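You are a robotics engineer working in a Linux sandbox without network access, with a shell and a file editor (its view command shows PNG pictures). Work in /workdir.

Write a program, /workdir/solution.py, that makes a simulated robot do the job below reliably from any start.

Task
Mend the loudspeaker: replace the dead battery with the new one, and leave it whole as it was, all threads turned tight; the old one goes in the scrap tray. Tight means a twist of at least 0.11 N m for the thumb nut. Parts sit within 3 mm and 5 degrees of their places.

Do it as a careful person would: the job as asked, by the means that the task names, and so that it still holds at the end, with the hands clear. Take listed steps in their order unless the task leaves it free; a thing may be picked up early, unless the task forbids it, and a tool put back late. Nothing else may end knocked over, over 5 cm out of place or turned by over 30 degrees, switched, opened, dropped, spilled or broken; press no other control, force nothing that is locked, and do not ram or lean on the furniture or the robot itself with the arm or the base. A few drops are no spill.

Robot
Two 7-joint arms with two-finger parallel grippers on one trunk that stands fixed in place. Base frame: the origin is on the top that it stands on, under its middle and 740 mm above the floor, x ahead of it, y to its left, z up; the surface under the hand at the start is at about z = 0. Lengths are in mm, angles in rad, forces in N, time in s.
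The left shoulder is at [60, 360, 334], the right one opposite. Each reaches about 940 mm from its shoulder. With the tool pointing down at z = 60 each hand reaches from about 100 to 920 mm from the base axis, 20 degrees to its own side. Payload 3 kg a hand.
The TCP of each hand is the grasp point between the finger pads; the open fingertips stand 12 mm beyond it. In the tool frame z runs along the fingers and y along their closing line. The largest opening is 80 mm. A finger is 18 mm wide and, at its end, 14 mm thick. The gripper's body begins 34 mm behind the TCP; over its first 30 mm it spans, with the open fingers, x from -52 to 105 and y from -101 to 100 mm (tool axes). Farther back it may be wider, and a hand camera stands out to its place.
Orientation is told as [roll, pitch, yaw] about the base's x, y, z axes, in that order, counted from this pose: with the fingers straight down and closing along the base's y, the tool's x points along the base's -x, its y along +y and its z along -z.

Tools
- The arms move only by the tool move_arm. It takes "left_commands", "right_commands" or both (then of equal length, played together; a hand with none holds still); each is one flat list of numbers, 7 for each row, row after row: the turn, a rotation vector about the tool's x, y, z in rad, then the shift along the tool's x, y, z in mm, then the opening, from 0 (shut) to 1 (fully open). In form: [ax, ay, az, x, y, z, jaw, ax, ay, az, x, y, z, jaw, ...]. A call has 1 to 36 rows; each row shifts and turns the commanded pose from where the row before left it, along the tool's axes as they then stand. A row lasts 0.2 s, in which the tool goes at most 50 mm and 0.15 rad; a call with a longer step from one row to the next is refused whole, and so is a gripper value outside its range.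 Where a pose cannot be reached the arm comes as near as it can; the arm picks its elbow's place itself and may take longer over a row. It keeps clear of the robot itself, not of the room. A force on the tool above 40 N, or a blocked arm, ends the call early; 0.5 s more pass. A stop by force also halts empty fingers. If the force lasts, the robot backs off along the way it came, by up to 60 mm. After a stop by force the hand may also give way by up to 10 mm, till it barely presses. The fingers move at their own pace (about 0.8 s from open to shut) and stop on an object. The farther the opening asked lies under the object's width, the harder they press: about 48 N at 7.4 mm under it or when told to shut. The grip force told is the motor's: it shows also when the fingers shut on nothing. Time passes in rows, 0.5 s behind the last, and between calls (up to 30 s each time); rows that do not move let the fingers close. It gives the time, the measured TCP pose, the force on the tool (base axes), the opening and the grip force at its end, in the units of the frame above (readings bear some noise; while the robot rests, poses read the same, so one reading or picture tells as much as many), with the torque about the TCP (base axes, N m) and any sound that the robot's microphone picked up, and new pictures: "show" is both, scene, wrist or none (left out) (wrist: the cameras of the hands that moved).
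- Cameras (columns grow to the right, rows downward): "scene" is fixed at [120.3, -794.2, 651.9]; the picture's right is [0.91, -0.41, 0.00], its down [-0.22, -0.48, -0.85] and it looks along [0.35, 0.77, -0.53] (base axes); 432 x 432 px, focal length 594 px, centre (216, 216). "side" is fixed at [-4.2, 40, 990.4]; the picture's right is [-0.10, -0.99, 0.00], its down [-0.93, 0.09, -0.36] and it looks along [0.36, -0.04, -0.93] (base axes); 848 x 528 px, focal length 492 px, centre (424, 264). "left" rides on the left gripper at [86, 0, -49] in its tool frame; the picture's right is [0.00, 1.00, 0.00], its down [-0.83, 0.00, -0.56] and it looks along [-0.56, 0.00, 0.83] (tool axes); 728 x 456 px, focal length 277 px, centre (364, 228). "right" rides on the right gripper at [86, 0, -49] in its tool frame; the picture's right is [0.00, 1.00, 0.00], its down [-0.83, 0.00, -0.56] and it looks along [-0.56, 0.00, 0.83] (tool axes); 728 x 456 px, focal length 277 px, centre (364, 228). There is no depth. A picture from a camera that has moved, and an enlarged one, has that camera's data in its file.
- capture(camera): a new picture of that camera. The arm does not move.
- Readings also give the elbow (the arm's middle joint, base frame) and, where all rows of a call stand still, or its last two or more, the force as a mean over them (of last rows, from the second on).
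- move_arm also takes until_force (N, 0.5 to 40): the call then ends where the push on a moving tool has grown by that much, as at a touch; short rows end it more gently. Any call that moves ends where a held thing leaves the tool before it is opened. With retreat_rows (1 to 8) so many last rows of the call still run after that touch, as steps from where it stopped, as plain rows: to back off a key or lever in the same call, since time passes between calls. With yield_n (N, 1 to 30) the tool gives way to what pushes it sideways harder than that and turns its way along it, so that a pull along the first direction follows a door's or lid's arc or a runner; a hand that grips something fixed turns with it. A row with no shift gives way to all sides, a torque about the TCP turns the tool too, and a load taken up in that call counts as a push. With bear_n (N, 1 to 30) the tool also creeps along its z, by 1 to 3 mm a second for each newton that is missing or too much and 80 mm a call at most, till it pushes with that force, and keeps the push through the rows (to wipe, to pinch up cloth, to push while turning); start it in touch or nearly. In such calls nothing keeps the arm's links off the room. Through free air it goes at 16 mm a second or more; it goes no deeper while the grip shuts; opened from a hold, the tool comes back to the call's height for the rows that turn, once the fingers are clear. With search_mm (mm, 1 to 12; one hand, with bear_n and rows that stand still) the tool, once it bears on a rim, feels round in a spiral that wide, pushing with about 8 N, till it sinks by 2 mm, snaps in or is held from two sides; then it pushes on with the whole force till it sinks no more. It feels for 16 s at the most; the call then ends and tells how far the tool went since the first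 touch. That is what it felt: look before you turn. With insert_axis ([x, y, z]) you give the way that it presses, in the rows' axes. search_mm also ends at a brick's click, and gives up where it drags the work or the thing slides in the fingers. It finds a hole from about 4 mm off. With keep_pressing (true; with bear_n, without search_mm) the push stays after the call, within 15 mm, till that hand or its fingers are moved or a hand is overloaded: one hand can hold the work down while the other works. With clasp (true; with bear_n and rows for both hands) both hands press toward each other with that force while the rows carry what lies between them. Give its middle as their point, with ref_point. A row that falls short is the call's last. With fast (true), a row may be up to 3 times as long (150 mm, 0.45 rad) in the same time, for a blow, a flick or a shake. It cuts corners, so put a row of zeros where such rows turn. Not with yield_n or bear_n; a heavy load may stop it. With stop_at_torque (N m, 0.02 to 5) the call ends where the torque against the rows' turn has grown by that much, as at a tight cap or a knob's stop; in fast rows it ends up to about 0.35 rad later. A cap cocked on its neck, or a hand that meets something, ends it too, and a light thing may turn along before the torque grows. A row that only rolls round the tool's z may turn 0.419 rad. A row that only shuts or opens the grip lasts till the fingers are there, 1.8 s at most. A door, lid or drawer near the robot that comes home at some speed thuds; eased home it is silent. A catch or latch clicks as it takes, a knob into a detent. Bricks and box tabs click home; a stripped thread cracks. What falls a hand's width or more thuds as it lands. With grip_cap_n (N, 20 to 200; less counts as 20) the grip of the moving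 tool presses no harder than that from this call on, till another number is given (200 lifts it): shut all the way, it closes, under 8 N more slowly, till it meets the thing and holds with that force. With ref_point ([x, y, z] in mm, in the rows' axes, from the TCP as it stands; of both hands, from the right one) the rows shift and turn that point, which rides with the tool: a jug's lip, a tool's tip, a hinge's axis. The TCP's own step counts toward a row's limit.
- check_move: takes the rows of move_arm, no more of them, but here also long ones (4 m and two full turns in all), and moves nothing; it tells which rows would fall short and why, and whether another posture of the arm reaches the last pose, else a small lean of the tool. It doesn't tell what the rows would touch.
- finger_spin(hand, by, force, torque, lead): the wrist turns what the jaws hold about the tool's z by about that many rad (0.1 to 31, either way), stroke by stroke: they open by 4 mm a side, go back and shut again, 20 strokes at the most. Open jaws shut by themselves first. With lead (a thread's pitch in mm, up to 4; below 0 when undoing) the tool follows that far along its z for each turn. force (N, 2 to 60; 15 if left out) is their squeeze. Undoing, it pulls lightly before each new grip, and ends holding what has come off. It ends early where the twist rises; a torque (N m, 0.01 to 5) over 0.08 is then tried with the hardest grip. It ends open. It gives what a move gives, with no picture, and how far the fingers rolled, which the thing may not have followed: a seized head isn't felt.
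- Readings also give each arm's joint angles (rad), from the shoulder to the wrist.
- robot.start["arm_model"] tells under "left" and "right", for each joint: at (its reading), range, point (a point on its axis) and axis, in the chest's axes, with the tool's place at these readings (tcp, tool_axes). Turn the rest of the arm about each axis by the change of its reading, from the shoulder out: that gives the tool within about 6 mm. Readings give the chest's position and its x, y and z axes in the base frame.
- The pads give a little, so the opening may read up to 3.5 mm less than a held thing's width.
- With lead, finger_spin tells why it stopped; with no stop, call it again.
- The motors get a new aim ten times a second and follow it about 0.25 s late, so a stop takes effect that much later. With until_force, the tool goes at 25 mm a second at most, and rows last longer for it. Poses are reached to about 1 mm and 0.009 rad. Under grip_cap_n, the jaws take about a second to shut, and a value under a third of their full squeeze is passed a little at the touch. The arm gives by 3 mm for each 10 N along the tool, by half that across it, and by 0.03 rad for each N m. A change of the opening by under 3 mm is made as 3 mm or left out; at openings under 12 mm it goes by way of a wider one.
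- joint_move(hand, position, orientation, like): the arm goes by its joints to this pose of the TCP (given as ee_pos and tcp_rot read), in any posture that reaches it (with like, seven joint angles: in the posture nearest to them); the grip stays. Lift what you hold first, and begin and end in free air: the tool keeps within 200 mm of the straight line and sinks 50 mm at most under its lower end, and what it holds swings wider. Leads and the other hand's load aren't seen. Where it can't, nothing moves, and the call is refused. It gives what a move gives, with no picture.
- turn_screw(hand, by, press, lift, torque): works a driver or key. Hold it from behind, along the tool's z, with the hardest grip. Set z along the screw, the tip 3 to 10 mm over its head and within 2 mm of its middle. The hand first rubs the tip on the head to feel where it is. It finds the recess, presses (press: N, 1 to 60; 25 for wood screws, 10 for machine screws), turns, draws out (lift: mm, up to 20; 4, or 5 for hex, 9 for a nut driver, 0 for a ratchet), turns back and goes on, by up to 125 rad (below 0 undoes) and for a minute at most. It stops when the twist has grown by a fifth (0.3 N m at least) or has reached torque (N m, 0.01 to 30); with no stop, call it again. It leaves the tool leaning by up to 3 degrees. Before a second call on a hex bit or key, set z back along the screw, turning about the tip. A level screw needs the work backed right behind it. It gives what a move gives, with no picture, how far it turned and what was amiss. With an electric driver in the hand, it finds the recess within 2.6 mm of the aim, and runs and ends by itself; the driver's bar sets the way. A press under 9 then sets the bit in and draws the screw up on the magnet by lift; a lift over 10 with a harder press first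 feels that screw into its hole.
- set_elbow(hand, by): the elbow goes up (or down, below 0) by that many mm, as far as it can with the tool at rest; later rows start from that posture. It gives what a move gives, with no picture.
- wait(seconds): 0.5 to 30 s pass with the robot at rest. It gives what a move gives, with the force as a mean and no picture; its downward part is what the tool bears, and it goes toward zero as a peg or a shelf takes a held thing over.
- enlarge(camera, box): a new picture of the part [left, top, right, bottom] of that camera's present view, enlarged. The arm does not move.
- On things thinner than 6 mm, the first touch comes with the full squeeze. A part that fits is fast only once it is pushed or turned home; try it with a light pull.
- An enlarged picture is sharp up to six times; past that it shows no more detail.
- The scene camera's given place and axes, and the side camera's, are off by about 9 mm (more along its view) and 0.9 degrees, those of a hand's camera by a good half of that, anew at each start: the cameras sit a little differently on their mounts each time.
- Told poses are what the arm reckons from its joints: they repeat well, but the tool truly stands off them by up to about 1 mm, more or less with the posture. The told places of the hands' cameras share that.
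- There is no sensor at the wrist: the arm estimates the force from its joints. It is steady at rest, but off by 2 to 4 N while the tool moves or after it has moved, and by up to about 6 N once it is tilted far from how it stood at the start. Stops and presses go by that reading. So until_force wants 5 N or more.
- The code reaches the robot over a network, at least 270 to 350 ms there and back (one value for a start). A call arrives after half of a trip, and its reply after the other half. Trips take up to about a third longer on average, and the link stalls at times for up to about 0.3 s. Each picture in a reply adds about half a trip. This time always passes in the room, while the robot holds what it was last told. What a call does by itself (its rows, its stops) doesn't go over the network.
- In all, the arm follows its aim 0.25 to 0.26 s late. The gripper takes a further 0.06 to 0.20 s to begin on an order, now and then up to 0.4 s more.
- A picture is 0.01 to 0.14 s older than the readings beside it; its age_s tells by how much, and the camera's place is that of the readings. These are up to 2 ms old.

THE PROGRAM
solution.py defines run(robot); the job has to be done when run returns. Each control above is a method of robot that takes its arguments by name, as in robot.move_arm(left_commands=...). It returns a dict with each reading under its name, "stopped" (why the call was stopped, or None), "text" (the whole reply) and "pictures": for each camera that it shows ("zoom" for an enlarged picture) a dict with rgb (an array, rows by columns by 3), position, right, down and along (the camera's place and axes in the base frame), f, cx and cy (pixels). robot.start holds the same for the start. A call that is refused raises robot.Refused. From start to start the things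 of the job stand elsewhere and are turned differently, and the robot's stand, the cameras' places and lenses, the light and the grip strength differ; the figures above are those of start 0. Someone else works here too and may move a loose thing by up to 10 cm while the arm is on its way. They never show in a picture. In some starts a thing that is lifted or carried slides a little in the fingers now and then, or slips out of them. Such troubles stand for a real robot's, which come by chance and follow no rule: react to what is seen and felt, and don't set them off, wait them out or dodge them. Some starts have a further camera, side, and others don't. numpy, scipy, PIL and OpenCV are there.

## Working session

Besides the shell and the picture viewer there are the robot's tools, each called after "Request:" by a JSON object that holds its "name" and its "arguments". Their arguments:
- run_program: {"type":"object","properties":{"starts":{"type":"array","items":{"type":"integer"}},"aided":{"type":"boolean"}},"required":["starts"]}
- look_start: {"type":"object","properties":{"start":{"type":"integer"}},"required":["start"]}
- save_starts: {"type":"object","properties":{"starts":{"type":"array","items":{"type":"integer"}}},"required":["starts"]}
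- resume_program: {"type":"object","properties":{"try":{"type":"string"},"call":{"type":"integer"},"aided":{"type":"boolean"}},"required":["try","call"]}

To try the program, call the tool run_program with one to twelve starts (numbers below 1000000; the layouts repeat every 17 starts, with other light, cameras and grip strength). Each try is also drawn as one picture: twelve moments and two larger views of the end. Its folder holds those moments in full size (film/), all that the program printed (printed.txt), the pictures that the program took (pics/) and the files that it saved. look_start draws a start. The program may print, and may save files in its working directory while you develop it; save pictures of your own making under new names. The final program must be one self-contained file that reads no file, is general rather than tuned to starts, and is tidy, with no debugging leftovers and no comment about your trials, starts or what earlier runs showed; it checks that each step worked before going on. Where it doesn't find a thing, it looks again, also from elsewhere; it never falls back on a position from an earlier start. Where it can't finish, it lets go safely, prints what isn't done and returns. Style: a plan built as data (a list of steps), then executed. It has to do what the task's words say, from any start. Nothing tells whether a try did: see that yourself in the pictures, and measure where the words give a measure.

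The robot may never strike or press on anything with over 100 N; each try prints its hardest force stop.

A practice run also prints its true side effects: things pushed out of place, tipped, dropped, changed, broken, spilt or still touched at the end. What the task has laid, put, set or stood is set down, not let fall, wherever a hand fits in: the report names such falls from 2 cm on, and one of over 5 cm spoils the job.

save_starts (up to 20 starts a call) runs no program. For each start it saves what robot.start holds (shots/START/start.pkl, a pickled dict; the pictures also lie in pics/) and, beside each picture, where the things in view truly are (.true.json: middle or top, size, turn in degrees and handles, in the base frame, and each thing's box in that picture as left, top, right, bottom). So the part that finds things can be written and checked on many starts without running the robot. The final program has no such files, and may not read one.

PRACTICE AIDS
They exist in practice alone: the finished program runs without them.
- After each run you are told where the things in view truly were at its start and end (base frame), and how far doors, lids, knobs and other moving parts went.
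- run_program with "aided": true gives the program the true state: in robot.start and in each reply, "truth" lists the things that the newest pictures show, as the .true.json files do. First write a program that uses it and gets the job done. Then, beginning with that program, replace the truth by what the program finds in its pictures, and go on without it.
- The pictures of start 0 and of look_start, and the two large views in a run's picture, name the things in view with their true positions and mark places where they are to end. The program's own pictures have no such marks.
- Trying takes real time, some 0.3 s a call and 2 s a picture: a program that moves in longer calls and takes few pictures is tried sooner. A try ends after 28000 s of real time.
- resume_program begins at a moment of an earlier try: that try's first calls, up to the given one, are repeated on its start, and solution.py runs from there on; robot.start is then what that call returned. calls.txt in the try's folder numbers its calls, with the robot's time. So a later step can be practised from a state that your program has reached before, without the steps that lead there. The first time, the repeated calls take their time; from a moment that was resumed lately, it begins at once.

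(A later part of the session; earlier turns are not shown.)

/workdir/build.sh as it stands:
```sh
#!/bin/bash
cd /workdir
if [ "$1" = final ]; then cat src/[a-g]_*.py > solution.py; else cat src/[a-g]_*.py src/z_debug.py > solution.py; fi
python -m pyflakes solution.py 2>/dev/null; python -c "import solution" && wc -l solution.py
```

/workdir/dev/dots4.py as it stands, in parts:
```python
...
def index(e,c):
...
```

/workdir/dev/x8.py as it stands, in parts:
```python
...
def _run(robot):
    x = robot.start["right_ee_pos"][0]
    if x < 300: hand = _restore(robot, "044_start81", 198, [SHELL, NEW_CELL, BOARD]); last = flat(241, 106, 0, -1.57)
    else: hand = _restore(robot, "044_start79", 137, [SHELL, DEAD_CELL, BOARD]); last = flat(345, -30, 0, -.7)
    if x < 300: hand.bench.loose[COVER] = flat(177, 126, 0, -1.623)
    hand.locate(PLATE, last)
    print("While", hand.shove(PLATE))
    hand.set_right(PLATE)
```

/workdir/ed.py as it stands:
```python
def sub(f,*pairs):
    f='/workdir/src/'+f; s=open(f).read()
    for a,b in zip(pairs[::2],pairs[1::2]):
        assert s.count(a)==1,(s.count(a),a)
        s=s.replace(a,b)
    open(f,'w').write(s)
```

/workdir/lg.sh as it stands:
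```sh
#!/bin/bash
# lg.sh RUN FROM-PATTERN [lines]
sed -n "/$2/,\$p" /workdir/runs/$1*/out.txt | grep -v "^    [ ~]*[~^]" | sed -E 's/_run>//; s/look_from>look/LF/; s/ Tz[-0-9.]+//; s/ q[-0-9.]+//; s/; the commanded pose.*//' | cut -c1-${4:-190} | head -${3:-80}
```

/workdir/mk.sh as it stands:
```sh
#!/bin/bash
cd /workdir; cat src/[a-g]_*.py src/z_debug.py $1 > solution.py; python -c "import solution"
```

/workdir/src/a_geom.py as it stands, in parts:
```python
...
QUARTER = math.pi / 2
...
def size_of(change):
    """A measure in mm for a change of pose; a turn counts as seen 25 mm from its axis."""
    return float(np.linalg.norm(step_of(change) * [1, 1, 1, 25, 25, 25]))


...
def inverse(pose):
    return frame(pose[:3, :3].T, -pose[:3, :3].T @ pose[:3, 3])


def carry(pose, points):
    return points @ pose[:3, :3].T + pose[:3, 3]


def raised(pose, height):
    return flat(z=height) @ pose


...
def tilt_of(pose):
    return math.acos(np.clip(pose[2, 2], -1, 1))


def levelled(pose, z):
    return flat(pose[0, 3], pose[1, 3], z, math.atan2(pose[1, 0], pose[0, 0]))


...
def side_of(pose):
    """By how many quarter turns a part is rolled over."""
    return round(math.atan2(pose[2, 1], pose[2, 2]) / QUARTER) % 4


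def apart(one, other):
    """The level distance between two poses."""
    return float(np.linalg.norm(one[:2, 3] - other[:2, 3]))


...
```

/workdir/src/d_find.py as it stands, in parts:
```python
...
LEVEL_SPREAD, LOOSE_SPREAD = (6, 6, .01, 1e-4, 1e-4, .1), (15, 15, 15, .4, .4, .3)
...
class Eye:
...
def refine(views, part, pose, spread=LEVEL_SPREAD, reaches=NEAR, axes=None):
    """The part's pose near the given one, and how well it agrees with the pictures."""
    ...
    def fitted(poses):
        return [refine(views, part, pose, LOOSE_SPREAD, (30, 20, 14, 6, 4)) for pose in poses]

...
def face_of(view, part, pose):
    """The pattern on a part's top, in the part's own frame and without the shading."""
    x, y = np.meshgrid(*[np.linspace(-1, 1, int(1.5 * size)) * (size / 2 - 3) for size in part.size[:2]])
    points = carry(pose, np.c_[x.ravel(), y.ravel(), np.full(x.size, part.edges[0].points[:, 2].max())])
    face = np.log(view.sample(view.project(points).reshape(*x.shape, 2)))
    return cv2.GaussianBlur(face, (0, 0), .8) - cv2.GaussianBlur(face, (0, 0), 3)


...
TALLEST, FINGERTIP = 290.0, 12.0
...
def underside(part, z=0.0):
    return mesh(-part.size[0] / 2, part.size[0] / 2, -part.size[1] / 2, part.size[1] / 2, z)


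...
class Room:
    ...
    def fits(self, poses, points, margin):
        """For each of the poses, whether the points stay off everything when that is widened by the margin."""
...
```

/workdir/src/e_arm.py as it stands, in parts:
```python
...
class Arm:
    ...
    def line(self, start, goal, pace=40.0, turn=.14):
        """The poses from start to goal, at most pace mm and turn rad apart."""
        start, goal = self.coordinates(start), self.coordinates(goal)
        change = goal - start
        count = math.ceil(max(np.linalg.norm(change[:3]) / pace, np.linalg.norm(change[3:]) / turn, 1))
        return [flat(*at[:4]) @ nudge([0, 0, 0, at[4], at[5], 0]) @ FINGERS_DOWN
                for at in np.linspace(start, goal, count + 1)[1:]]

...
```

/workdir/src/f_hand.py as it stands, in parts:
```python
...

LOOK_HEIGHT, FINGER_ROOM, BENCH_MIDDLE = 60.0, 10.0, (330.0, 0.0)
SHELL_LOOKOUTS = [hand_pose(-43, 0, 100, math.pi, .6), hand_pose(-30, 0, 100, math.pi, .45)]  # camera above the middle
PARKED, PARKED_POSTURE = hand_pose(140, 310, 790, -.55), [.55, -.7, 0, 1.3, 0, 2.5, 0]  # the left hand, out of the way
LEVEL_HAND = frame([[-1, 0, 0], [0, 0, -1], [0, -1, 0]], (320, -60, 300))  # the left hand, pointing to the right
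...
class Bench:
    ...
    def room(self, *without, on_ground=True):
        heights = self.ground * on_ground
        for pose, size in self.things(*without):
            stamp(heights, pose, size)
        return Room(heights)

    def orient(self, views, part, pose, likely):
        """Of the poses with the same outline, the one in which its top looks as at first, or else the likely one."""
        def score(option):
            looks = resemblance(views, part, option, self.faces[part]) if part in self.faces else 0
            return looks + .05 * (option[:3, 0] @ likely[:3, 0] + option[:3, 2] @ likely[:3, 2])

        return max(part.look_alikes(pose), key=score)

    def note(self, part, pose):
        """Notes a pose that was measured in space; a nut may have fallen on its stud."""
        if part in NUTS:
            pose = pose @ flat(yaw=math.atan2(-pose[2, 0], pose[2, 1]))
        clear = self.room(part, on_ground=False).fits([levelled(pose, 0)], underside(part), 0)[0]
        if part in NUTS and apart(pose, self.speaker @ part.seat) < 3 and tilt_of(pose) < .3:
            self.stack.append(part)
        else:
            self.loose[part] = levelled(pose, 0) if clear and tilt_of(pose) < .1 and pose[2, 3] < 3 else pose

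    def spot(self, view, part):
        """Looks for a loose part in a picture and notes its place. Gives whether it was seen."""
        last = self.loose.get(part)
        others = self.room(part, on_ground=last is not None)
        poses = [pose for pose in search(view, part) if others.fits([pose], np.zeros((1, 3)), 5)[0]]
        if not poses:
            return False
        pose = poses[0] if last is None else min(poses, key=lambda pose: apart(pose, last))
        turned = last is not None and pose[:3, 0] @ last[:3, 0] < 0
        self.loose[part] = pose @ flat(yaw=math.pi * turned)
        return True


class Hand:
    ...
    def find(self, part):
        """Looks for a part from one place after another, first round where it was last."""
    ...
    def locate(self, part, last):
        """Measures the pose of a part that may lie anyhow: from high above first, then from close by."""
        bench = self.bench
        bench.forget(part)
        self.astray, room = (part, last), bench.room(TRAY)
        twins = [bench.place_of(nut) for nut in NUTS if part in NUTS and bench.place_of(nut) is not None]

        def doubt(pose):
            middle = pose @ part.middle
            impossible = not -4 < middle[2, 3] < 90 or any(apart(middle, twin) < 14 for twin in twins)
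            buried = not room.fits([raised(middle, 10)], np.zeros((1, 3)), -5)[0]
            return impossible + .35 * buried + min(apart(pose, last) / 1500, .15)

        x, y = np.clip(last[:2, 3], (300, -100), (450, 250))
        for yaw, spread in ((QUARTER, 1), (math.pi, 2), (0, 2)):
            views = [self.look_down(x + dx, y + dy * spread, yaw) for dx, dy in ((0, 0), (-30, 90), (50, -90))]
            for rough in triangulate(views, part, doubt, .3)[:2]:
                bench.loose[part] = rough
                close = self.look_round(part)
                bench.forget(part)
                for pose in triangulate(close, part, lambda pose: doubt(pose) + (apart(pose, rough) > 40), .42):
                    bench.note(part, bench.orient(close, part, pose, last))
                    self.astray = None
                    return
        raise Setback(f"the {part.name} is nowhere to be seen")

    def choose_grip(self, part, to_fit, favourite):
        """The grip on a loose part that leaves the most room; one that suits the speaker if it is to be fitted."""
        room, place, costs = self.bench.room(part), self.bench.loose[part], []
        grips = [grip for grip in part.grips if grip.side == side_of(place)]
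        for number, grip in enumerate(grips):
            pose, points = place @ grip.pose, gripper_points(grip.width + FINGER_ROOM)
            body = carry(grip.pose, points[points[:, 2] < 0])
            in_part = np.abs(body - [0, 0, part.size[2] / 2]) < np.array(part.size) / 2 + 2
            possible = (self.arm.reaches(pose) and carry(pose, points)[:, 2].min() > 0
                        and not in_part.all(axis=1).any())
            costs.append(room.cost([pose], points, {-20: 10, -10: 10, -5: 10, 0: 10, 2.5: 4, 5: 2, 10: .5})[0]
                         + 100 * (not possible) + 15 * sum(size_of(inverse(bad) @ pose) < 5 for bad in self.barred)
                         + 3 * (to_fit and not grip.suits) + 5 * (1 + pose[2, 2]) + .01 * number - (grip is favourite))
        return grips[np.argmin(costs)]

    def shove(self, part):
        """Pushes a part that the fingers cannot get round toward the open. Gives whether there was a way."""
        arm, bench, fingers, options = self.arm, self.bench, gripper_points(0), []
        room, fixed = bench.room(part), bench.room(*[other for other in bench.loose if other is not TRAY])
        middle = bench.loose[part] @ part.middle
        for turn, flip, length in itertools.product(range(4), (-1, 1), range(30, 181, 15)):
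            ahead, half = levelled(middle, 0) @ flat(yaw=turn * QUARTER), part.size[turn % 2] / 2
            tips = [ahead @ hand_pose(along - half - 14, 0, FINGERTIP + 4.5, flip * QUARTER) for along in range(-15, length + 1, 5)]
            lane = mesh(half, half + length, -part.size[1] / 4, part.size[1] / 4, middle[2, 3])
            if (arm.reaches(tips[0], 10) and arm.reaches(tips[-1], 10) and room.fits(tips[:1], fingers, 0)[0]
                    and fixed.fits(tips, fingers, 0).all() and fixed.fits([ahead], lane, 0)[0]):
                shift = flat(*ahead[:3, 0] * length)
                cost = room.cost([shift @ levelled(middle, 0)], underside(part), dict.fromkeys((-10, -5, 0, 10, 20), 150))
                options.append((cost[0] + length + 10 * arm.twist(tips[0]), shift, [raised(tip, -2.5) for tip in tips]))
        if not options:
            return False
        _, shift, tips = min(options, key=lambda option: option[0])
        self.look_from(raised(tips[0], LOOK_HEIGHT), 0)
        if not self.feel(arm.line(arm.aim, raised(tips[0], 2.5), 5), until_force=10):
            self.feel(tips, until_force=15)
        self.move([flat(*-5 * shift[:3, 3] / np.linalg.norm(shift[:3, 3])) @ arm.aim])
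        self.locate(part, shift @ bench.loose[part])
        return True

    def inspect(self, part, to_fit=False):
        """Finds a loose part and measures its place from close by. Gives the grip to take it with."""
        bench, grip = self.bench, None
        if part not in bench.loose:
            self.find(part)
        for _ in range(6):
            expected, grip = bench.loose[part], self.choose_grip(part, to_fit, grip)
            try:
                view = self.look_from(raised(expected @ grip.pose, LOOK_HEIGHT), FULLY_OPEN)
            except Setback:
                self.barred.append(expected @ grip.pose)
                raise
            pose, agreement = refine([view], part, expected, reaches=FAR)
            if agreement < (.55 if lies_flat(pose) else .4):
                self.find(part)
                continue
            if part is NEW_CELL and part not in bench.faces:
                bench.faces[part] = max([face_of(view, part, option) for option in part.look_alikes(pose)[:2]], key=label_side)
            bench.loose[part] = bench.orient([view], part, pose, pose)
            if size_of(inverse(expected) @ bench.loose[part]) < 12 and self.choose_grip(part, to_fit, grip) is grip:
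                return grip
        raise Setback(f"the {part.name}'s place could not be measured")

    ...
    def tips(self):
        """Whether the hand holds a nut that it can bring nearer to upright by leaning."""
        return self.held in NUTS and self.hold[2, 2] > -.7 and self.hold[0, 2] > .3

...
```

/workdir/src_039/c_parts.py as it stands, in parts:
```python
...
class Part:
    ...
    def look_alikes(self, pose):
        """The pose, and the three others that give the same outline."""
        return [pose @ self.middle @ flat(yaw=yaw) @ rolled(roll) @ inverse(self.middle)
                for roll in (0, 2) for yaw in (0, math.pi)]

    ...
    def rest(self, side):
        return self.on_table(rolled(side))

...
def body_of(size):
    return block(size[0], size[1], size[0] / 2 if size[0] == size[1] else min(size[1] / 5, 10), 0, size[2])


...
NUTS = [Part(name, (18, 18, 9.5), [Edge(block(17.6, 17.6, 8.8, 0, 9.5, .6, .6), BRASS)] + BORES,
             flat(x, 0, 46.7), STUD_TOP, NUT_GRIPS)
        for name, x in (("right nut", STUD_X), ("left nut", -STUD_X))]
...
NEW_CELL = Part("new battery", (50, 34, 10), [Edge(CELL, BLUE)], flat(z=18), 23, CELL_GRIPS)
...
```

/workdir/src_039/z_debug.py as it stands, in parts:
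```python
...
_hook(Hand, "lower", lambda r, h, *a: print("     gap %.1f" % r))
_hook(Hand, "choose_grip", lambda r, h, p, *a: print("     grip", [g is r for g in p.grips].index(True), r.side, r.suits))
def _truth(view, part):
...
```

```bash
cd /workdir; ./lg.sh 050_start79 "note" 70 200 | grep -v "locate>look" | head -48; tail -4 runs/050_start79/out.txt;  ./lg.sh 049_start81 "note" 70 200 | grep -v "locate>look" | head -24; tail -4 runs/049_start81/out.txt
```

```text
     note driver plate (342.6 -33.0 5.3 | -38.0 t29.9)
#7 t568 shove>LF (270.0 31.4 74.4 | 52.1 t0.3) d[-0.2, -0.6, 0.4] F[-0.8, 0.4, 3.9] w0.0
#8 t572 shove (270.1 31.1 17.0 | 52.1 t0.3) d[-0.1, -0.9, 0.5] F[-0.5, 0.7, 2.7] w0.0
#9 t576 shove (340.1 -24.1 14.2 | 52.1 t0.3) d[-1.1, -0.7, 0.2] F[-0.6, 0.3, 2.1] w0.0
#10 t577 shove (336.2 -20.7 14.0 | 52.1 t0.2) d[-1.0, -0.3, 0.0] F[0.4, 0.2, 1.2] w0.0
     tri v9 driver plate ['(407.7 -68.5 13.9 | 142.5 t3.8) a1.00', '(456.4 -105.2 12.4 | 78.1 t168.8) a0.53', '(358.7 -31.7 20.2 | 83.1 t168.8) a0.49'] TRUE [([409.0, -69.0, 8.0], -37.0, 0, [0.0, 16.0
     tri v12 driver plate ['(408.1 -68.8 14.7 | 145.8 t173.9) a0.91'] TRUE [([409.0, -69.0, 8.0], -37.0, 0, [0.0, 16.0])]
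     note driver plate (407.3 -69.9 1.4 | -37.8 t6.1)
While True
     grip 15 0 False
#17 t627 set_right>inspect>LF (382.0 -47.6 86.4 | -36.6 t18.6) d[0.0, -0.7, -0.1] F[-0.4, 0.7, 2.2] w80.2
     fit v15 driver plate (407.3 -69.9 1.4 | -37.8 t6.1) -> (407.2 -70.0 1.4 | -37.5 t6.1) a0.60 TRUE [409.0, -69.0] -37.0 0 z0.0
     grip 95 2 True
#18 t629 set_right>inspect>LF (381.9 -47.7 86.5 | -36.5 t18.5) d[0.1, -0.5, -0.0] F[-0.4, 0.7, 2.2] w80.2
     fit v16 driver plate (408.9 -67.7 28.0 | -33.9 t173.9) -> (409.6 -68.2 28.0 | -33.8 t173.9) a0.65 TRUE [409.0, -69.0] -37.0 0 z0.0
     grip 95 2 True
#19 t634 set_right>grasp (381.8 -47.4 26.5 | -36.6 t18.5) d[-0.7, 0.3, -0.0] F[0.1, 1.5, 2.8] w55.9
#20 t636 set_right>grasp>look (381.5 -47.2 26.4 | -36.1 t18.5) d[-1.0, 0.5, -0.1] F[0.0, 1.7, 2.9] w44.8
     fit v17 driver plate (409.6 -68.2 28.0 | -33.8 t173.9) -> (409.8 -67.5 28.0 | -32.6 t173.9) a0.28 TRUE [409.0, -69.0] -37.0 0 z0.0
     fit v17 driver plate (409.6 -68.2 28.0 | -33.8 t173.9) -> (410.7 -68.1 26.4 | -34.2 t174.3) a0.42 TRUE [409.0, -69.0] -37.0 0 z0.0
#21 t642 set_right>turn_over>LF (320.8 -214.7 311.1 | 90.8 t17.1) d[0.6, 0.4, -0.7] F[0.9, -0.5, -1.0] w44.8
     fit v18 driver plate (319.4 -178.8 311.0 | 107.2 t179.5) -> (319.3 -178.7 310.9 | 129.2 t179.3) a0.30 TRUE [320.0, -180.0] 91.0 6 z282.0
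     fit v18 driver plate (319.4 -178.8 311.0 | 107.2 t179.5) -> (319.4 -178.8 311.0 | 107.3 t179.5) a0.30 TRUE [320.0, -180.0] 91.0 6 z282.0
#22 t646 set_right>turn_over>swing (319.7 -59.5 499.9 | -0.2 t90.1) d[180.1, -369.4, -290.1] F[-2.5, 1.2, 3.2] w80.2
#23 t649 set_right>turn_over>go (319.9 -60.4 300.2 | -89.6 t90.0) d[-0.1, -0.4, 0.2] F[-2.5, 3.1, 0.8] w80.2
#24 t653 set_right>turn_over (320.2 -154.6 312.8 | 90.8 t17.1) d[0.0, 0.5, 1.0] F[0.4, -1.0, -0.2] w44.8
#25 t655 set_right>turn_over>go (319.8 -60.2 299.6 | -89.8 t90.0) d[-0.2, -0.2, -0.4] F[-2.9, 2.2, 0.9] w46.0
#26 t656 set_right>turn_over>let_go (320.3 -154.8 313.6 | 90.7 t17.2) d[0.1, 0.3, 0.8] F[0.5, -0.8, 0.3] w55.1
#27 t659 set_right>turn_over>LF (319.9 -153.9 372.8 | 90.1 t17.0) d[-0.1, 0.1, 0.8] F[0.0, -1.0, 1.0] w80.2
#28 t662 set_right>turn_over>go (320.0 -60.3 299.5 | 90.1 t90.0) d[0.0, -0.3, -0.5] F[-3.9, 1.8, -1.0] w46.0
#29 t663 set_right>turn_over>look (320.0 -153.9 372.8 | 90.1 t17.0) d[0.0, 0.1, 0.5] F[0.0, -1.0, 1.0] w80.2
     fit v20 driver plate (320.0 -120.0 286.6 | 90.0 t0.0) -> (318.7 -120.3 286.7 | 90.0 t3.5) a0.47 TRUE [321.0, -121.0] 90.0 174 z293.0
#30 t667 set_right>turn_over>grasp (320.3 -154.8 311.5 | 89.6 t18.8) d[0.2, 0.0, 0.3] F[-1.0, 0.3, 1.8] w55.9
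#31 t669 set_right>turn_over>grasp>look (320.3 -154.9 311.6 | 89.6 t18.8) d[0.2, -0.1, 0.4] F[-0.8, 0.4, 1.7] w44.8
     fit v21 driver plate (318.7 -120.3 286.7 | 90.0 t3.5) -> (318.8 -121.2 286.7 | 89.8 t3.5) a0.20 TRUE [321.0, -121.0] 90.0 174 z293.0
     fit v21 driver plate (318.7 -120.3 286.7 | 90.0 t3.5) -> (318.5 -120.1 286.2 | 90.0 t3.7) a0.29 TRUE [321.0, -121.0] 90.0 174 z293.0
#32 t672 set_right>turn_over>go (320.2 -20.2 500.4 | 90.3 t89.7) d[0.2, -0.2, 0.4] F[-3.8, 1.4, -0.4] w79.8
#33 t675 set_right>turn_over>swing (140.0 310.9 789.7 | -31.6 t0.1) d[-180.0, 330.9, 289.7] F[-0.3, 1.0, 1.4] w79.8
#34 t678 set_right>turn_over>untwist>swing (320.4 -154.8 319.6 | 89.5 t18.7) d[0.3, 0.0, 8.4] F[-0.6, -1.1, 1.8] w44.8
#35 t684 set_right>lay_aside>touch_down>lower>LF (313.1 275.5 82.7 | -179.9 t17.1) d[-1.0, 0.5, 2.0] F[-0.3, 0.9, 0.2] w44.8
     fit v22 driver plate (279.0 275.2 56.4 | 179.9 t0.4) -> (279.0 275.8 57.3 | 179.7 t0.2) a0.24 TRUE [280.0, 275.0] 180.0 177 z65.0
     fit v22 driver plate (279.0 275.2 56.4 | 179.9 t0.4) -> (277.2 276.8 58.5 | 178.0 t2.2) a0.24 TRUE [280.0, 275.0] 180.0 177 z65.0
     fit v22 driver plate (279.0 275.2 56.4 | 179.9 t0.4) -> (279.0 275.2 56.4 | 179.9 t0.4) a0.22 TRUE [280.0, 275.0] 180.0 177 z65.0
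#36 t690 set_right>lay_aside>touch_down>lower (313.0 275.4 20.2 | 180.0 t17.1) d[-1.1, 0.4, -0.5] F[-1.2, -0.6, 0.7] w44.8
     gap -5.6
#37 t691 set_right>lay_aside>let_go (313.0 275.5 20.5 | 180.0 t17.1) d[-1.1, 0.5, -0.2] F[-1.3, -0.7, 1.8] w55.1
#38 t693 set_right>lay_aside>look (313.2 275.6 80.7 | 180.0 t17.1) d[-0.9, 0.6, -0.0] F[-0.4, -0.6, 0.6] w55.1
     fit v23 driver plate (280.0 275.0 0.0 | 179.6 t0.0) -> (282.4 274.9 -0.0 | -179.3 t0.0) a0.26 TRUE [279.0, 277.0] -179.0 180 z0.0
  File "solution.py", line 1124, in lay_aside
    raise self.lose(part, target, "does not lie where it was put")
<run_path>.Setback: the driver plate does not lie where it was put

     note driver plate (239.7 105.8 15.9 | -98.5 t176.7)
#7 t829 shove>LF (244.2 8.7 74.4 | 2.0 t0.3) d[0.7, -0.1, 0.4] F[-1.1, 1.3, 0.8] w0.0
#8 t832 shove (243.8 8.3 16.8 | 2.0 t0.3) d[0.3, -0.5, 0.3] F[-1.3, -0.1, 0.9] w0.0
#9 t835 shove (242.0 53.4 14.6 | 2.0 t0.3) d[-0.1, -0.4, 0.6] F[-0.1, -1.4, -0.1] w0.0
#10 t836 shove (242.5 48.5 14.6 | 2.0 t0.2) d[0.2, -0.3, 0.6] F[-1.1, 0.4, 0.0] w0.0
     tri v11 driver plate ['(238.8 134.6 3.0 | 102.5 t171.3) a0.98'] TRUE [([240.0, 135.0, 8.0], -88.0, 180, [0.0, 16.0])]
     tri v14 driver plate ['(238.9 134.9 2.5 | 87.4 t176.4) a0.74'] TRUE [([240.0, 135.0, 8.0], -88.0, 180, [0.0, 16.0])]
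     note driver plate (238.1 134.9 15.9 | -92.6 t176.4)
While True
     grip 97 2 True
#17 t887 set_right>inspect>LF (236.5 192.4 92.2 | -88.0 t17.9) d[0.6, -0.5, -0.8] F[-1.9, 0.3, 0.5] w79.9
#18 t889 set_right>inspect>LF (236.4 192.3 74.0 | -88.2 t17.9) d[0.5, -0.6, -0.3] F[-1.8, 0.3, 1.0] w79.9
     fit v17 driver plate (238.1 134.9 15.9 | -92.6 t176.4) -> (239.1 131.1 15.9 | -92.9 t176.4) a0.77 TRUE [240.0, 135.0] -88.0 180 z0.0
     grip 102 2 True
     grip 102 2 True
#19 t896 set_right>inspect>LF (241.1 72.6 74.7 | 92.6 t17.4) d[-0.1, -0.5, 0.1] F[0.0, 1.3, 0.8] w79.9
     fit v18 driver plate (239.1 131.1 15.9 | -92.9 t176.4) -> (238.9 133.7 15.9 | -92.7 t176.4) a0.80 TRUE [240.0, 135.0] -88.0 180 z0.0
     grip 97 2 True
     grip 97 2 True
#20 t902 set_right>inspect>LF (237.3 191.3 74.1 | -88.5 t17.9) d[0.5, -0.4, -0.2] F[-1.0, -0.3, 0.1] w79.9
     fit v19 driver plate (238.9 133.7 15.9 | -92.7 t176.4) -> (238.8 131.0 15.9 | -92.9 t176.4) a0.80 TRUE [240.0, 135.0] -88.0 180 z0.0
     grip 102 2 True
     grip 102 2 True
#21 t909 set_right>inspect>LF (240.6 73.8 75.1 | 92.3 t17.1) d[-0.2, 0.7, 0.5] F[-1.0, -0.3, 0.1] w79.9
  File "solution.py", line 980, in inspect
    raise Setback(f"the {part.name}'s place could not be measured")
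<run_path>.Setback: the driver plate's place could not be measured
```

```bash
cd /workdir; python - <<'E'
from ed import sub
sub('f_hand.py',
'''    def orient(self, views, part, pose, likely):
        """Of the poses with the same outline, the one in which its top looks as at first, or else the likely one."""
''','''    def orient(self, views, part, options, likely):
        """Of some poses with the same outline, the one in which its top looks as at first, or else the likely one."""
''',
'return max(part.look_alikes(pose), key=score)','return max(options, key=score)',
'''                    bench.note(part, bench.orient(close, part, pose, last))
''','''                    options = [refine(close, part, option, LOOSE_SPREAD)[0] for option in part.look_alikes(pose)]
                    bench.note(part, bench.orient(close, part, options, last))
''',
'dict.fromkeys((-10, -5, 0, 10, 20), 150)','dict.fromkeys((-10, -5, 0, 12, 25), 250)',
'''        """The grip on a loose part that leaves the most room; one that suits the speaker if it is to be fitted."""
''','''        """The grip on a loose part that leaves the most room, and its cost; one that suits if it is to be fitted."""
''',
'''        return grips[np.argmin(costs)]
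''','''        return grips[np.argmin(costs)], min(costs)
''',
'''        for _ in range(6):
            expected, grip = bench.loose[part], self.choose_grip(part, to_fit, grip)
''','''        if self.choose_grip(part, to_fit, None)[1] > CRAMPED:
            self.shove(part)
        for attempt in range(6):
            expected, grip = bench.loose[part], self.choose_grip(part, to_fit, grip)[0]
''',
'''                self.find(part)
                continue
''','''                self.barred.append(expected @ grip.pose)
                self.find(part)
                continue
''',
'''            if part is NEW_CELL and part not in bench.faces:
                bench.faces[part] = max([face_of(view, part, option) for option in part.look_alikes(pose)[:2]], key=label_side)
            bench.loose[part] = bench.orient([view], part, pose, pose)
            if size_of(inverse(expected) @ bench.loose[part]) < 12 and self.choose_grip(part, to_fit, grip) is grip:
                return grip
''','''            headings = part.look_alikes(pose)[:2]
            if part is NEW_CELL and part not in bench.faces:
                bench.faces[part] = max([face_of(view, part, option) for option in headings], key=label_side)
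            pose = bench.loose[part] = bench.orient([view], part, headings, pose)
            if size_of(inverse(expected) @ pose) < 12 and (attempt > 2 or self.choose_grip(part, to_fit, grip)[0] is grip):
                return grip
''',
'''LOOK_HEIGHT, FINGER_ROOM, BENCH_MIDDLE = 60.0, 10.0, (330.0, 0.0)
''','''LOOK_HEIGHT, FINGER_ROOM, BENCH_MIDDLE = 60.0, 10.0, (330.0, 0.0)
CRAMPED = 15  # from this cost on, a grip is likely to meet something
''',
''' toward the open. Gives whether there was a way."""''',''' toward the open, if there is a way."""''',
'''            return False
        _, shift, tips''','''            return
        _, shift, tips''',
'''        self.locate(part, shift @ bench.loose[part])
        return True
''','''        self.locate(part, shift @ bench.loose[part])
''')
sub('z_debug.py','''print("     grip", [g is r for g in p.grips].index(True), r.side, r.suits))''','''print("     grip", [g is r[0] for g in p.grips].index(True), r[0].side, r[0].suits, "c%.1f" % r[1]))''')
E
sed -i 's/    print("While", hand.shove(PLATE))//' dev/x8.py; ./mk.sh dev/x8.py; grep -n "orient(" dev/*.py | head
```

```text
(no output)
```

Request:
{"name": "resume_program", "arguments": {"try": "044_start81", "call": 198, "aided": true}}

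```text
start 81: the program ran to its end; ended at 890 s after 19 calls; force stops 0; side effects: none; picture: runs/051_start81/film.png
truly, at the start (base frame, mm): new battery middle [270.0, -116.0, 5.0], turned -110.0 degrees; grille cover middle [318.0, 130.0, 40.0], turned -90.0 degrees; scrap tray top [431.0, -51.0, 4.0], turned 74.0 degrees; leaflet middle [625.0, 15.0, 133.0], turned -89.0 degrees; power bank sleeve middle [468.0, -325.0, 41.0], turned -90.0 degrees; scrap tray middle [431.0, -51.0, 12.0], turned -106.0 degrees
truly, at the end (base frame, mm): amplifier board middle [319.0, 131.0, 34.0], turned -90.0 degrees; driver plate middle [236.0, 285.0, 8.0], turned -88.0 degrees; thumb nut middle [221.0, -40.0, 5.0], turned 30.0 degrees; thumb nut middle [400.0, 260.0, 5.0], turned 117.0 degrees; grille cover middle [183.0, 127.0, 21.0], turned -91.0 degrees; dead battery middle [432.0, -49.0, 9.0], turned -166.0 degrees; scrap tray top [431.0, -51.0, 4.0], turned 74.0 degrees; speaker back shell middle [318.0, 130.0, 28.0], turned -90.0 degrees; scrap tray middle [431.0, -51.0, 12.0], turned -106.0 degrees; leaflet middle [625.0, 15.0, 133.0], turned -89.0 degrees
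CRASH Traceback (most recent call last): cpu 33
```

Request:
{"name": "resume_program", "arguments": {"try": "044_start79", "call": 137, "aided": true}}

```text
start 79: the program ran to its end; ended at 628 s after 18 calls; force stops 1, the hardest at 40 N; side effects: none; picture: runs/052_start79/film.png
truly, at the start (base frame, mm): new battery middle [398.0, 24.0, 5.0], turned -154.0 degrees; grille cover middle [318.0, 130.0, 40.0], turned -90.0 degrees; scrap tray top [297.0, -107.0, 4.0], turned 101.0 degrees; leaflet middle [571.0, 18.0, 133.0], turned -86.0 degrees; power bank sleeve middle [468.0, -325.0, 41.0], turned -90.0 degrees; speaker back shell middle [318.0, 130.0, 28.0], turned -90.0 degrees; scrap tray middle [297.0, -107.0, 12.0], turned -79.0 degrees; upper cell spacer middle [403.0, -390.0, 12.0], turned -90.0 degrees; round cell middle [258.0, -280.0, 36.0], turned -90.0 degrees; round cell middle [258.0, -314.0, 36.0], turned -90.0 degrees
truly, at the end (base frame, mm): new battery middle [398.0, 24.0, 5.0], turned -154.0 degrees; amplifier board middle [317.0, 130.0, 34.0], turned -90.0 degrees; driver plate middle [345.0, -30.0, 12.0], turned -38.0 degrees; thumb nut middle [369.0, 286.0, 5.0], turned -40.0 degrees; thumb nut middle [296.0, 336.0, 5.0], turned 115.0 degrees; grille cover middle [205.0, 126.0, 21.0], turned -90.0 degrees; scrap tray top [296.0, -108.0, 4.0], turned 102.0 degrees; scrap tray middle [296.0, -108.0, 12.0], turned -78.0 degrees; speaker back shell middle [318.0, 131.0, 28.0], turned -90.0 degrees; leaflet middle [571.0, 18.0, 133.0], turned -86.0 degrees; round cell middle [258.0, -280.0, 36.0], turned -90.0 degrees; round cell middle [258.0, -314.0, 36.0], turned -90.0 degrees; round cell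 middle [258.0, -348.0, 36.0], turned -90.0 degrees; power bank sleeve middle [468.0, -325.0, 41.0], turned -90.0 degrees; round cell middle [258.0, -382.0, 36.0], turned -90.0 degrees; lower cell spacer middle [338.0, -390.0, 7.0], turned -90.0 degrees
CRASH Traceback (most recent call last): cpu 38
```

```bash
cd /workdir; ./lg.sh 052_start79 "note" 70 260 | grep -v "locate>look" | head -20; tail -1 runs/052_start79/out.txt;  ./lg.sh 051_start81 "note" 70 260 | grep -v "locate>look" | head -20; tail -2 runs/051_start81/out.txt
```

```text
     note driver plate (342.5 -33.0 5.2 | -37.9 t29.8)
     grip 5 0 False c117.2
#7 t568 set_right>inspect>shove>LF (269.3 31.5 74.4 | 52.3 t0.3) d[-0.8, -0.4, 0.4] F[-0.8, 0.5, 2.6] w0.0
#8 t571 set_right>inspect>shove (269.3 31.4 16.8 | 52.3 t0.2) d[-0.8, -0.5, 0.3] F[-0.3, 0.7, 3.3] w0.0
#9 t573 set_right>inspect>shove (273.7 28.8 15.2 | 52.4 t0.3) d[-67.4, 52.3, 1.2] F[0.6, 0.5, 1.9] w0.0 stopped in row 4: the force on the tool passed its limit at 40 N (the readings are from after the stop)
#10 t574 set_right>inspect>shove (269.6 31.6 15.3 | 52.3 t0.2) d[-0.2, -0.3, 0.1] F[1.3, -0.3, 2.6] w0.0
     tri v9 driver plate ['(345.9 -26.9 18.9 | 141.6 t31.0) a0.96', '(387.1 -59.0 18.8 | 142.2 t30.5) a0.47', '(304.7 7.7 3.9 | -147.3 t141.1) a0.54'] TRUE [([345.0, -30.0, 12.0], -38.0, 30, [-6.0, 31.0])]
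     tri v12 driver plate ['(346.7 -27.7 16.9 | 142.0 t29.9) a0.96'] TRUE [([345.0, -30.0, 12.0], -38.0, 30, [-6.0, 31.0])]
     fit v12 driver plate (342.5 -32.9 5.3 | 142.0 t29.9) -> (342.5 -32.9 5.3 | 142.0 t29.9) a0.95 TRUE [345.0, -30.0] -38.0 30 z-6.0
     fit v12 driver plate (342.5 -32.9 5.3 | -38.0 t29.9) -> (342.5 -32.9 5.3 | -38.0 t29.9) a0.95 TRUE [345.0, -30.0] -38.0 30 z-6.0
     fit v12 driver plate (350.8 -22.4 28.4 | 141.8 t150.1) -> (350.7 -22.7 28.1 | 141.9 t150.1) a0.92 TRUE [345.0, -30.0] -38.0 30 z-6.0
     fit v12 driver plate (350.8 -22.4 28.4 | -38.2 t150.1) -> (350.7 -22.7 28.1 | -38.1 t150.1) a0.92 TRUE [345.0, -30.0] -38.0 30 z-6.0
     note driver plate (342.5 -32.9 5.3 | -38.0 t29.9)
     grip 5 0 False c117.2
#17 t623 set_right>inspect>LF (322.6 -2.5 85.4 | -38.2 t29.8) d[-0.3, 0.4, -0.0] F[-1.3, -0.1, 2.6] w80.2
     fit v15 driver plate (342.5 -32.9 5.3 | -38.0 t29.9) -> (341.7 -33.2 5.3 | -37.8 t29.9) a0.96 TRUE [345.0, -30.0] -38.0 30 z-6.0
     grip 5 0 False c116.2
#18 t628 set_right>grasp (324.9 -0.5 31.6 | -38.1 t29.5) d[2.9, 2.7, 6.2] F[-0.7, 0.6, 4.8] w55.9 stopped in row 16: TOUCH
CRASH Traceback (most recent call last):
  File "solution.py", line 1558, in run

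     note driver plate (240.2 105.7 16.0 | -103.6 t177.7)
     grip 102 2 True c126.9
#7 t829 set_right>inspect>shove>LF (243.8 8.7 73.6 | 1.8 t0.1) d[0.1, -0.0, -0.4] F[-0.5, 0.1, 1.5] w0.0
#8 t833 set_right>inspect>shove (243.7 8.4 16.7 | 1.8 t0.1) d[0.0, -0.3, 0.2] F[-1.4, 0.1, 1.0] w0.0
#9 t841 set_right>inspect>shove (237.8 183.1 13.4 | 1.8 t0.2) d[-0.6, -0.5, -0.6] F[-0.3, -1.2, 0.9] w0.0
#10 t842 set_right>inspect>shove (237.7 203.5 13.8 | 1.8 t0.1) d[-0.1, -0.1, -0.2] F[-1.1, -0.2, -0.1] w0.0
#11 t844 set_right>inspect>shove (238.1 198.7 13.7 | 1.8 t0.1) d[0.1, 0.1, -0.3] F[-0.2, 1.3, -0.3] w0.0
     tri v11 driver plate ['(234.9 285.2 4.0 | 82.7 t170.6) a0.99', '(243.6 226.6 24.5 | -13.6 t161.8) a0.37'] TRUE [([236.0, 285.0, 8.0], -88.0, 180, [0.0, 16.0])]
     tri v14 driver plate ['(235.5 284.8 1.3 | 50.7 t179.0) a0.97'] TRUE [([236.0, 285.0, 8.0], -88.0, 180, [0.0, 16.0])]
     fit v14 driver plate (235.7 284.7 14.6 | 50.7 t179.0) -> (235.7 284.7 14.6 | 53.3 t178.9) a0.97 TRUE [236.0, 285.0] -88.0 180 z0.0
     fit v14 driver plate (235.7 284.7 14.6 | -129.3 t179.0) -> (235.7 284.7 14.6 | -126.7 t178.9) a0.97 TRUE [236.0, 285.0] -88.0 180 z0.0
     fit v14 driver plate (235.2 284.9 -12.1 | 91.8 t1.0) -> (235.2 284.8 -11.7 | 91.8 t1.3) a0.56 TRUE [236.0, 285.0] -88.0 180 z0.0
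     fit v14 driver plate (235.2 284.9 -12.1 | -88.2 t1.0) -> (235.1 284.8 -11.7 | -88.2 t1.4) a0.56 TRUE [236.0, 285.0] -88.0 180 z0.0
     note driver plate (235.7 284.7 14.6 | -126.7 t178.9)
     grip 92 2 True c116.6
#18 t885 set_right>inspect>LF (237.9 226.3 70.7 | 91.7 t1.1) d[0.4, -0.5, -0.0] F[-1.4, 0.0, 0.6] w79.9
     fit v17 driver plate (235.7 284.7 14.6 | -126.7 t178.9) -> (235.6 288.6 14.6 | -126.7 t178.9) a0.89 TRUE [236.0, 285.0] -88.0 180 z0.0
     grip 92 2 True c115.6
#19 t889 set_right>grasp (237.2 231.1 16.0 | 91.6 t0.9) d[-0.1, 0.5, 5.3] F[-1.9, 0.4, 2.8] w55.6 stopped in row 15: TOUCH
CRASH Traceback (most recent call last):
<run_path>.Setback: the fingers met something on their way to the driver plate
```

```bash
cd /workdir; python - <<'E'
from ed import sub
sub('f_hand.py',
'''        clear = self.room(part, on_ground=False).fits([levelled(pose, 0)], underside(part), 0)[0]
        if part in NUTS and apart(pose, self.speaker @ part.seat) < 3 and tilt_of(pose) < .3:
            self.stack.append(part)
        else:
            self.loose[part] = levelled(pose, 0) if clear and tilt_of(pose) < .1 and pose[2, 3] < 3 else pose
''','''        rest, body = part.rest(side_of(pose)), body_of(part.size)
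        place = levelled(pose @ inverse(rest), 0)
        on_table = (self.room(part, on_ground=False).fits([place], underside(part), 0)[0]
                    and np.abs(carry(pose, body) - carry(place @ rest, body)).max() < 4.5)
        if part in NUTS and apart(pose, self.speaker @ part.seat) < 3 and tilt_of(pose) < .3:
            self.stack.append(part)
        else:
            self.loose[part] = place @ rest if on_table else pose
''',
'''        middle = bench.loose[part] @ part.middle
        for turn, flip''','''        middle = bench.loose[part] @ part.middle
        height = FINGERTIP + np.clip(middle[2, 3] - 2, 1, 8)
        for turn, flip''',
'0, FINGERTIP + 4.5, flip * QUARTER)','0, height, flip * QUARTER)',
'shift, [raised(tip, -2.5) for tip in tips]))','shift, tips))',
'arm.line(arm.aim, raised(tips[0], 2.5), 5)','arm.line(arm.aim, tips[0], 5)')
E
./mk.sh dev/x8.py
```

```text
(no output)
```

Request:
{"name": "resume_program", "arguments": {"try": "044_start81", "call": 198, "aided": true}}

```text
start 81: the program ran to its end; ended at 957 s after 40 calls; force stops 0; side effects: none; picture: runs/053_start81/film.png
truly, at the start (base frame, mm): new battery middle [270.0, -116.0, 5.0], turned -110.0 degrees; grille cover middle [318.0, 130.0, 40.0], turned -90.0 degrees; scrap tray top [431.0, -51.0, 4.0], turned 74.0 degrees; leaflet middle [625.0, 15.0, 133.0], turned -89.0 degrees; power bank sleeve middle [468.0, -325.0, 41.0], turned -90.0 degrees; scrap tray middle [431.0, -51.0, 12.0], turned -106.0 degrees
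truly, at the end (base frame, mm): amplifier board middle [319.0, 131.0, 34.0], turned -90.0 degrees; driver plate middle [300.0, 319.0, 8.0], turned 0.0 degrees; thumb nut middle [221.0, -40.0, 5.0], turned 30.0 degrees; thumb nut middle [400.0, 260.0, 5.0], turned 117.0 degrees; grille cover middle [183.0, 127.0, 21.0], turned -91.0 degrees; dead battery middle [432.0, -49.0, 9.0], turned -166.0 degrees; scrap tray top [431.0, -51.0, 4.0], turned 74.0 degrees; speaker back shell middle [318.0, 130.0, 28.0], turned -90.0 degrees; scrap tray middle [431.0, -51.0, 12.0], turned -106.0 degrees; leaflet middle [625.0, 15.0, 133.0], turned -89.0 degrees
 cpu 36
```

Request:
{"name": "resume_program", "arguments": {"try": "044_start79", "call": 137, "aided": true}}

```text
start 79: the program ran to its end; ended at 646 s after 23 calls; force stops 0; side effects: none; picture: runs/054_start79/film.png
truly, at the start (base frame, mm): new battery middle [398.0, 24.0, 5.0], turned -154.0 degrees; grille cover middle [318.0, 130.0, 40.0], turned -90.0 degrees; scrap tray top [297.0, -107.0, 4.0], turned 101.0 degrees; leaflet middle [571.0, 18.0, 133.0], turned -86.0 degrees; power bank sleeve middle [468.0, -325.0, 41.0], turned -90.0 degrees; speaker back shell middle [318.0, 130.0, 28.0], turned -90.0 degrees; scrap tray middle [297.0, -107.0, 12.0], turned -79.0 degrees; upper cell spacer middle [403.0, -390.0, 12.0], turned -90.0 degrees; round cell middle [258.0, -280.0, 36.0], turned -90.0 degrees; round cell middle [258.0, -314.0, 36.0], turned -90.0 degrees
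truly, at the end (base frame, mm): new battery middle [398.0, 24.0, 5.0], turned -154.0 degrees; amplifier board middle [317.0, 130.0, 34.0], turned -90.0 degrees; driver plate middle [205.0, -10.0, 8.0], turned 0.0 degrees; thumb nut middle [369.0, 286.0, 5.0], turned -40.0 degrees; thumb nut middle [296.0, 336.0, 5.0], turned 115.0 degrees; grille cover middle [205.0, 126.0, 21.0], turned -90.0 degrees; dead battery middle [317.0, 130.0, 23.0], turned -90.0 degrees; scrap tray top [296.0, -108.0, 4.0], turned 102.0 degrees; scrap tray middle [296.0, -108.0, 12.0], turned -78.0 degrees; speaker back shell middle [318.0, 131.0, 28.0], turned -90.0 degrees; round cell middle [258.0, -280.0, 36.0], turned -90.0 degrees; round cell middle [258.0, -314.0, 36.0], turned -90.0 degrees; round cell middle [258.0, -348.0, 36.0], turned -90.0 degrees; leaflet middle [571.0, 18.0, 133.0], turned -86.0 degrees; round cell middle [258.0, -382.0, 36.0], turned -90.0 degrees; lower cell spacer middle [338.0, -390.0, 7.0], turned -90.0 degrees
 cpu 38
```

```bash
cd /workdir; cp -r src src_054; ./build.sh final
```

```text
1510 solution.py
```

Request:
{"name": "run_program", "arguments": {"starts": [85,86,87,88,89,90]}}

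```text
start 85: the program ran to its end; ended at 751 s after 216 calls; force stops 0; side effects: none; picture: runs/055_start85/film.png
truly, at the start (base frame, mm): new battery middle [201.0, -104.0, 5.0], turned -62.0 degrees; grille cover middle [318.0, 30.0, 40.0], turned -90.0 degrees; scrap tray top [366.0, -155.0, 4.0], turned -103.0 degrees; power bank sleeve middle [468.0, -425.0, 41.0], turned -90.0 degrees; upper cell spacer middle [403.0, -490.0, 12.0], turned -90.0 degrees; leaflet middle [586.0, -17.0, 133.0], turned -95.0 degrees; round cell middle [258.0, -380.0, 36.0], turned -90.0 degrees; lower cell spacer middle [338.0, -490.0, 7.0], turned -90.0 degrees; round cell middle [258.0, -414.0, 36.0], turned -90.0 degrees; scrap tray middle [366.0, -155.0, 12.0], turned 77.0 degrees; round cell middle [258.0, -448.0, 36.0], turned -90.0 degrees; round cell middle [258.0, -482.0, 36.0], turned -90.0 degrees; usb module middle [408.0, -605.0, 6.0], turned -90.0 degrees; leaflet middle [637.0, -690.0, 133.0], turned -90.0 degrees
truly, at the end (base frame, mm): new battery middle [318.0, 29.0, 23.0], turned -90.0 degrees; grille cover middle [318.0, 30.0, 40.0], turned -90.0 degrees; dead battery middle [369.0, -153.0, 9.0], turned -163.0 degrees; scrap tray top [366.0, -155.0, 4.0], turned -103.0 degrees; speaker back shell middle [318.0, 30.0, 28.0], turned -90.0 degrees; scrap tray middle [366.0, -155.0, 12.0], turned 77.0 degrees; leaflet middle [586.0, -17.0, 133.0], turned -95.0 degrees
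The loudspeaker is mended.

start 86: the program ran to its end; ended at 802 s after 223 calls; force stops 0; side effects: none; picture: runs/055_start86/film.png
truly, at the start (base frame, mm): new battery middle [153.0, 117.0, 5.0], turned -145.0 degrees; grille cover middle [268.0, 80.0, 40.0], turned -90.0 degrees; scrap tray top [216.0, -171.0, 4.0], turned 133.0 degrees; leaflet middle [509.0, 50.0, 133.0], turned -84.0 degrees; power bank sleeve middle [418.0, -375.0, 41.0], turned -90.0 degrees
truly, at the end (base frame, mm): new battery middle [268.0, 79.0, 23.0], turned -89.0 degrees; grille cover middle [268.0, 80.0, 40.0], turned -90.0 degrees; dead battery middle [218.0, -169.0, 9.0], turned -137.0 degrees; scrap tray top [216.0, -171.0, 4.0], turned 133.0 degrees; leaflet middle [509.0, 50.0, 133.0], turned -84.0 degrees; speaker back shell middle [268.0, 80.0, 28.0], turned -90.0 degrees; scrap tray middle [216.0, -171.0, 12.0], turned -47.0 degrees
While trying to put in the new battery: the new battery slipped out of the fingers.
The loudspeaker is mended.

start 87: the program ran to its end; ended at 770 s after 227 calls; force stops 0; side effects: none; picture: runs/055_start87/film.png
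truly, at the start (base frame, mm): new battery middle [222.0, -42.0, 5.0], turned -56.0 degrees; grille cover middle [318.0, 80.0, 40.0], turned -90.0 degrees; scrap tray top [383.0, -162.0, 4.0], turned 73.0 degrees; leaflet middle [613.0, 176.0, 133.0], turned -96.0 degrees; power bank sleeve middle [468.0, -375.0, 41.0], turned -90.0 degrees; speaker back shell middle [318.0, 80.0, 28.0], turned -90.0 degrees; upper cell spacer middle [403.0, -440.0, 12.0], turned -90.0 degrees; scrap tray middle [383.0, -162.0, 12.0], turned -107.0 degrees; leaflet middle [637.0, -640.0, 133.0], turned -90.0 degrees; lower cell spacer middle [338.0, -440.0, 7.0], turned -90.0 degrees; round cell middle [258.0, -330.0, 36.0], turned -90.0 degrees; round cell middle [258.0, -364.0, 36.0], turned -90.0 degrees; round cell middle [258.0, -398.0, 36.0], turned -90.0 degrees; round cell middle [258.0, -432.0, 36.0], turned -90.0 degrees
truly, at the end (base frame, mm): new battery middle [318.0, 79.0, 23.0], turned -89.0 degrees; grille cover middle [318.0, 80.0, 40.0], turned -90.0 degrees; dead battery middle [385.0, -162.0, 9.0], turned -78.0 degrees; scrap tray top [383.0, -162.0, 4.0], turned 73.0 degrees; speaker back shell middle [318.0, 80.0, 28.0], turned -90.0 degrees; scrap tray middle [383.0, -162.0, 12.0], turned -107.0 degrees; leaflet middle [613.0, 176.0, 133.0], turned -96.0 degrees
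While trying to put in the new battery: the fingers missed the new battery.
The loudspeaker is mended.

start 88: the program ran to its end; ended at 744 s after 217 calls; force stops 0; side effects: none; picture: runs/055_start88/film.png
truly, at the start (base frame, mm): new battery middle [352.0, -41.0, 5.0], turned -27.0 degrees; grille cover middle [318.0, 130.0, 40.0], turned -90.0 degrees; scrap tray top [373.0, -181.0, 4.0], turned 103.0 degrees; leaflet middle [583.0, 198.0, 133.0], turned -93.0 degrees; power bank sleeve middle [468.0, -325.0, 41.0], turned -90.0 degrees; speaker back shell middle [318.0, 130.0, 28.0], turned -90.0 degrees; scrap tray middle [373.0, -181.0, 12.0], turned -77.0 degrees; upper cell spacer middle [403.0, -390.0, 12.0], turned -90.0 degrees; leaflet middle [637.0, -590.0, 133.0], turned -90.0 degrees; lower cell spacer middle [338.0, -390.0, 7.0], turned -90.0 degrees; round cell middle [258.0, -280.0, 36.0], turned -90.0 degrees
truly, at the end (base frame, mm): new battery middle [318.0, 129.0, 23.0], turned -90.0 degrees; grille cover middle [318.0, 130.0, 40.0], turned -90.0 degrees; dead battery middle [375.0, -184.0, 9.0], turned 163.0 degrees; scrap tray top [373.0, -181.0, 4.0], turned 103.0 degrees; speaker back shell middle [318.0, 130.0, 28.0], turned -90.0 degrees; leaflet middle [583.0, 198.0, 133.0], turned -93.0 degrees; scrap tray middle [373.0, -181.0, 12.0], turned -77.0 degrees
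The loudspeaker is mended.

start 89: the program ran to its end; ended at 860 s after 243 calls; force stops 0; side effects: none; picture: runs/055_start89/film.png
truly, at the start (base frame, mm): new battery middle [405.0, -39.0, 5.0], turned -126.0 degrees; grille cover middle [318.0, 130.0, 40.0], turned -90.0 degrees; scrap tray top [258.0, -100.0, 4.0], turned 55.0 degrees; leaflet middle [576.0, 37.0, 133.0], turned -83.0 degrees; power bank sleeve middle [468.0, -325.0, 41.0], turned -90.0 degrees; upper cell spacer middle [403.0, -390.0, 12.0], turned -90.0 degrees; speaker back shell middle [318.0, 130.0, 28.0], turned -90.0 degrees; lower cell spacer middle [338.0, -390.0, 7.0], turned -90.0 degrees; round cell middle [258.0, -280.0, 36.0], turned -90.0 degrees; leaflet middle [637.0, -590.0, 133.0], turned -90.0 degrees
truly, at the end (base frame, mm): new battery middle [318.0, 130.0, 23.0], turned -90.0 degrees; grille cover middle [318.0, 130.0, 40.0], turned -90.0 degrees; dead battery middle [259.0, -100.0, 9.0], turned -95.0 degrees; scrap tray top [258.0, -100.0, 4.0], turned 55.0 degrees; leaflet middle [576.0, 37.0, 133.0], turned -83.0 degrees; speaker back shell middle [318.0, 130.0, 28.0], turned -90.0 degrees; scrap tray middle [258.0, -100.0, 12.0], turned -125.0 degrees
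While trying to screw the left nut tight: the left nut slipped out of the fingers.
The loudspeaker is mended.

start 90: the program ran to its end; ended at 815 s after 231 calls; force stops 0; side effects: none; picture: runs/055_start90/film.png
truly, at the start (base frame, mm): new battery middle [151.0, 48.0, 5.0], turned 158.0 degrees; grille cover middle [318.0, 230.0, 40.0], turned -90.0 degrees; scrap tray top [264.0, -38.0, 4.0], turned 177.0 degrees; power bank sleeve middle [468.0, -225.0, 41.0], turned -90.0 degrees; leaflet middle [561.0, 302.0, 133.0], turned -95.0 degrees; scrap tray middle [264.0, -38.0, 12.0], turned -3.0 degrees; speaker back shell middle [318.0, 230.0, 28.0], turned -90.0 degrees; upper cell spacer middle [403.0, -290.0, 12.0], turned -90.0 degrees; lower cell spacer middle [338.0, -290.0, 7.0], turned -90.0 degrees
truly, at the end (base frame, mm): new battery middle [318.0, 229.0, 23.0], turned -90.0 degrees; grille cover middle [318.0, 230.0, 40.0], turned -90.0 degrees; dead battery middle [266.0, -38.0, 9.0], turned -122.0 degrees; scrap tray top [264.0, -38.0, 4.0], turned 177.0 degrees; speaker back shell middle [318.0, 230.0, 28.0], turned -90.0 degrees; leaflet middle [561.0, 302.0, 133.0], turned -95.0 degrees; scrap tray middle [264.0, -38.0, 12.0], turned -3.0 degrees
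While trying to put in the new battery: the fingers missed the new battery.
The loudspeaker is mended.
```

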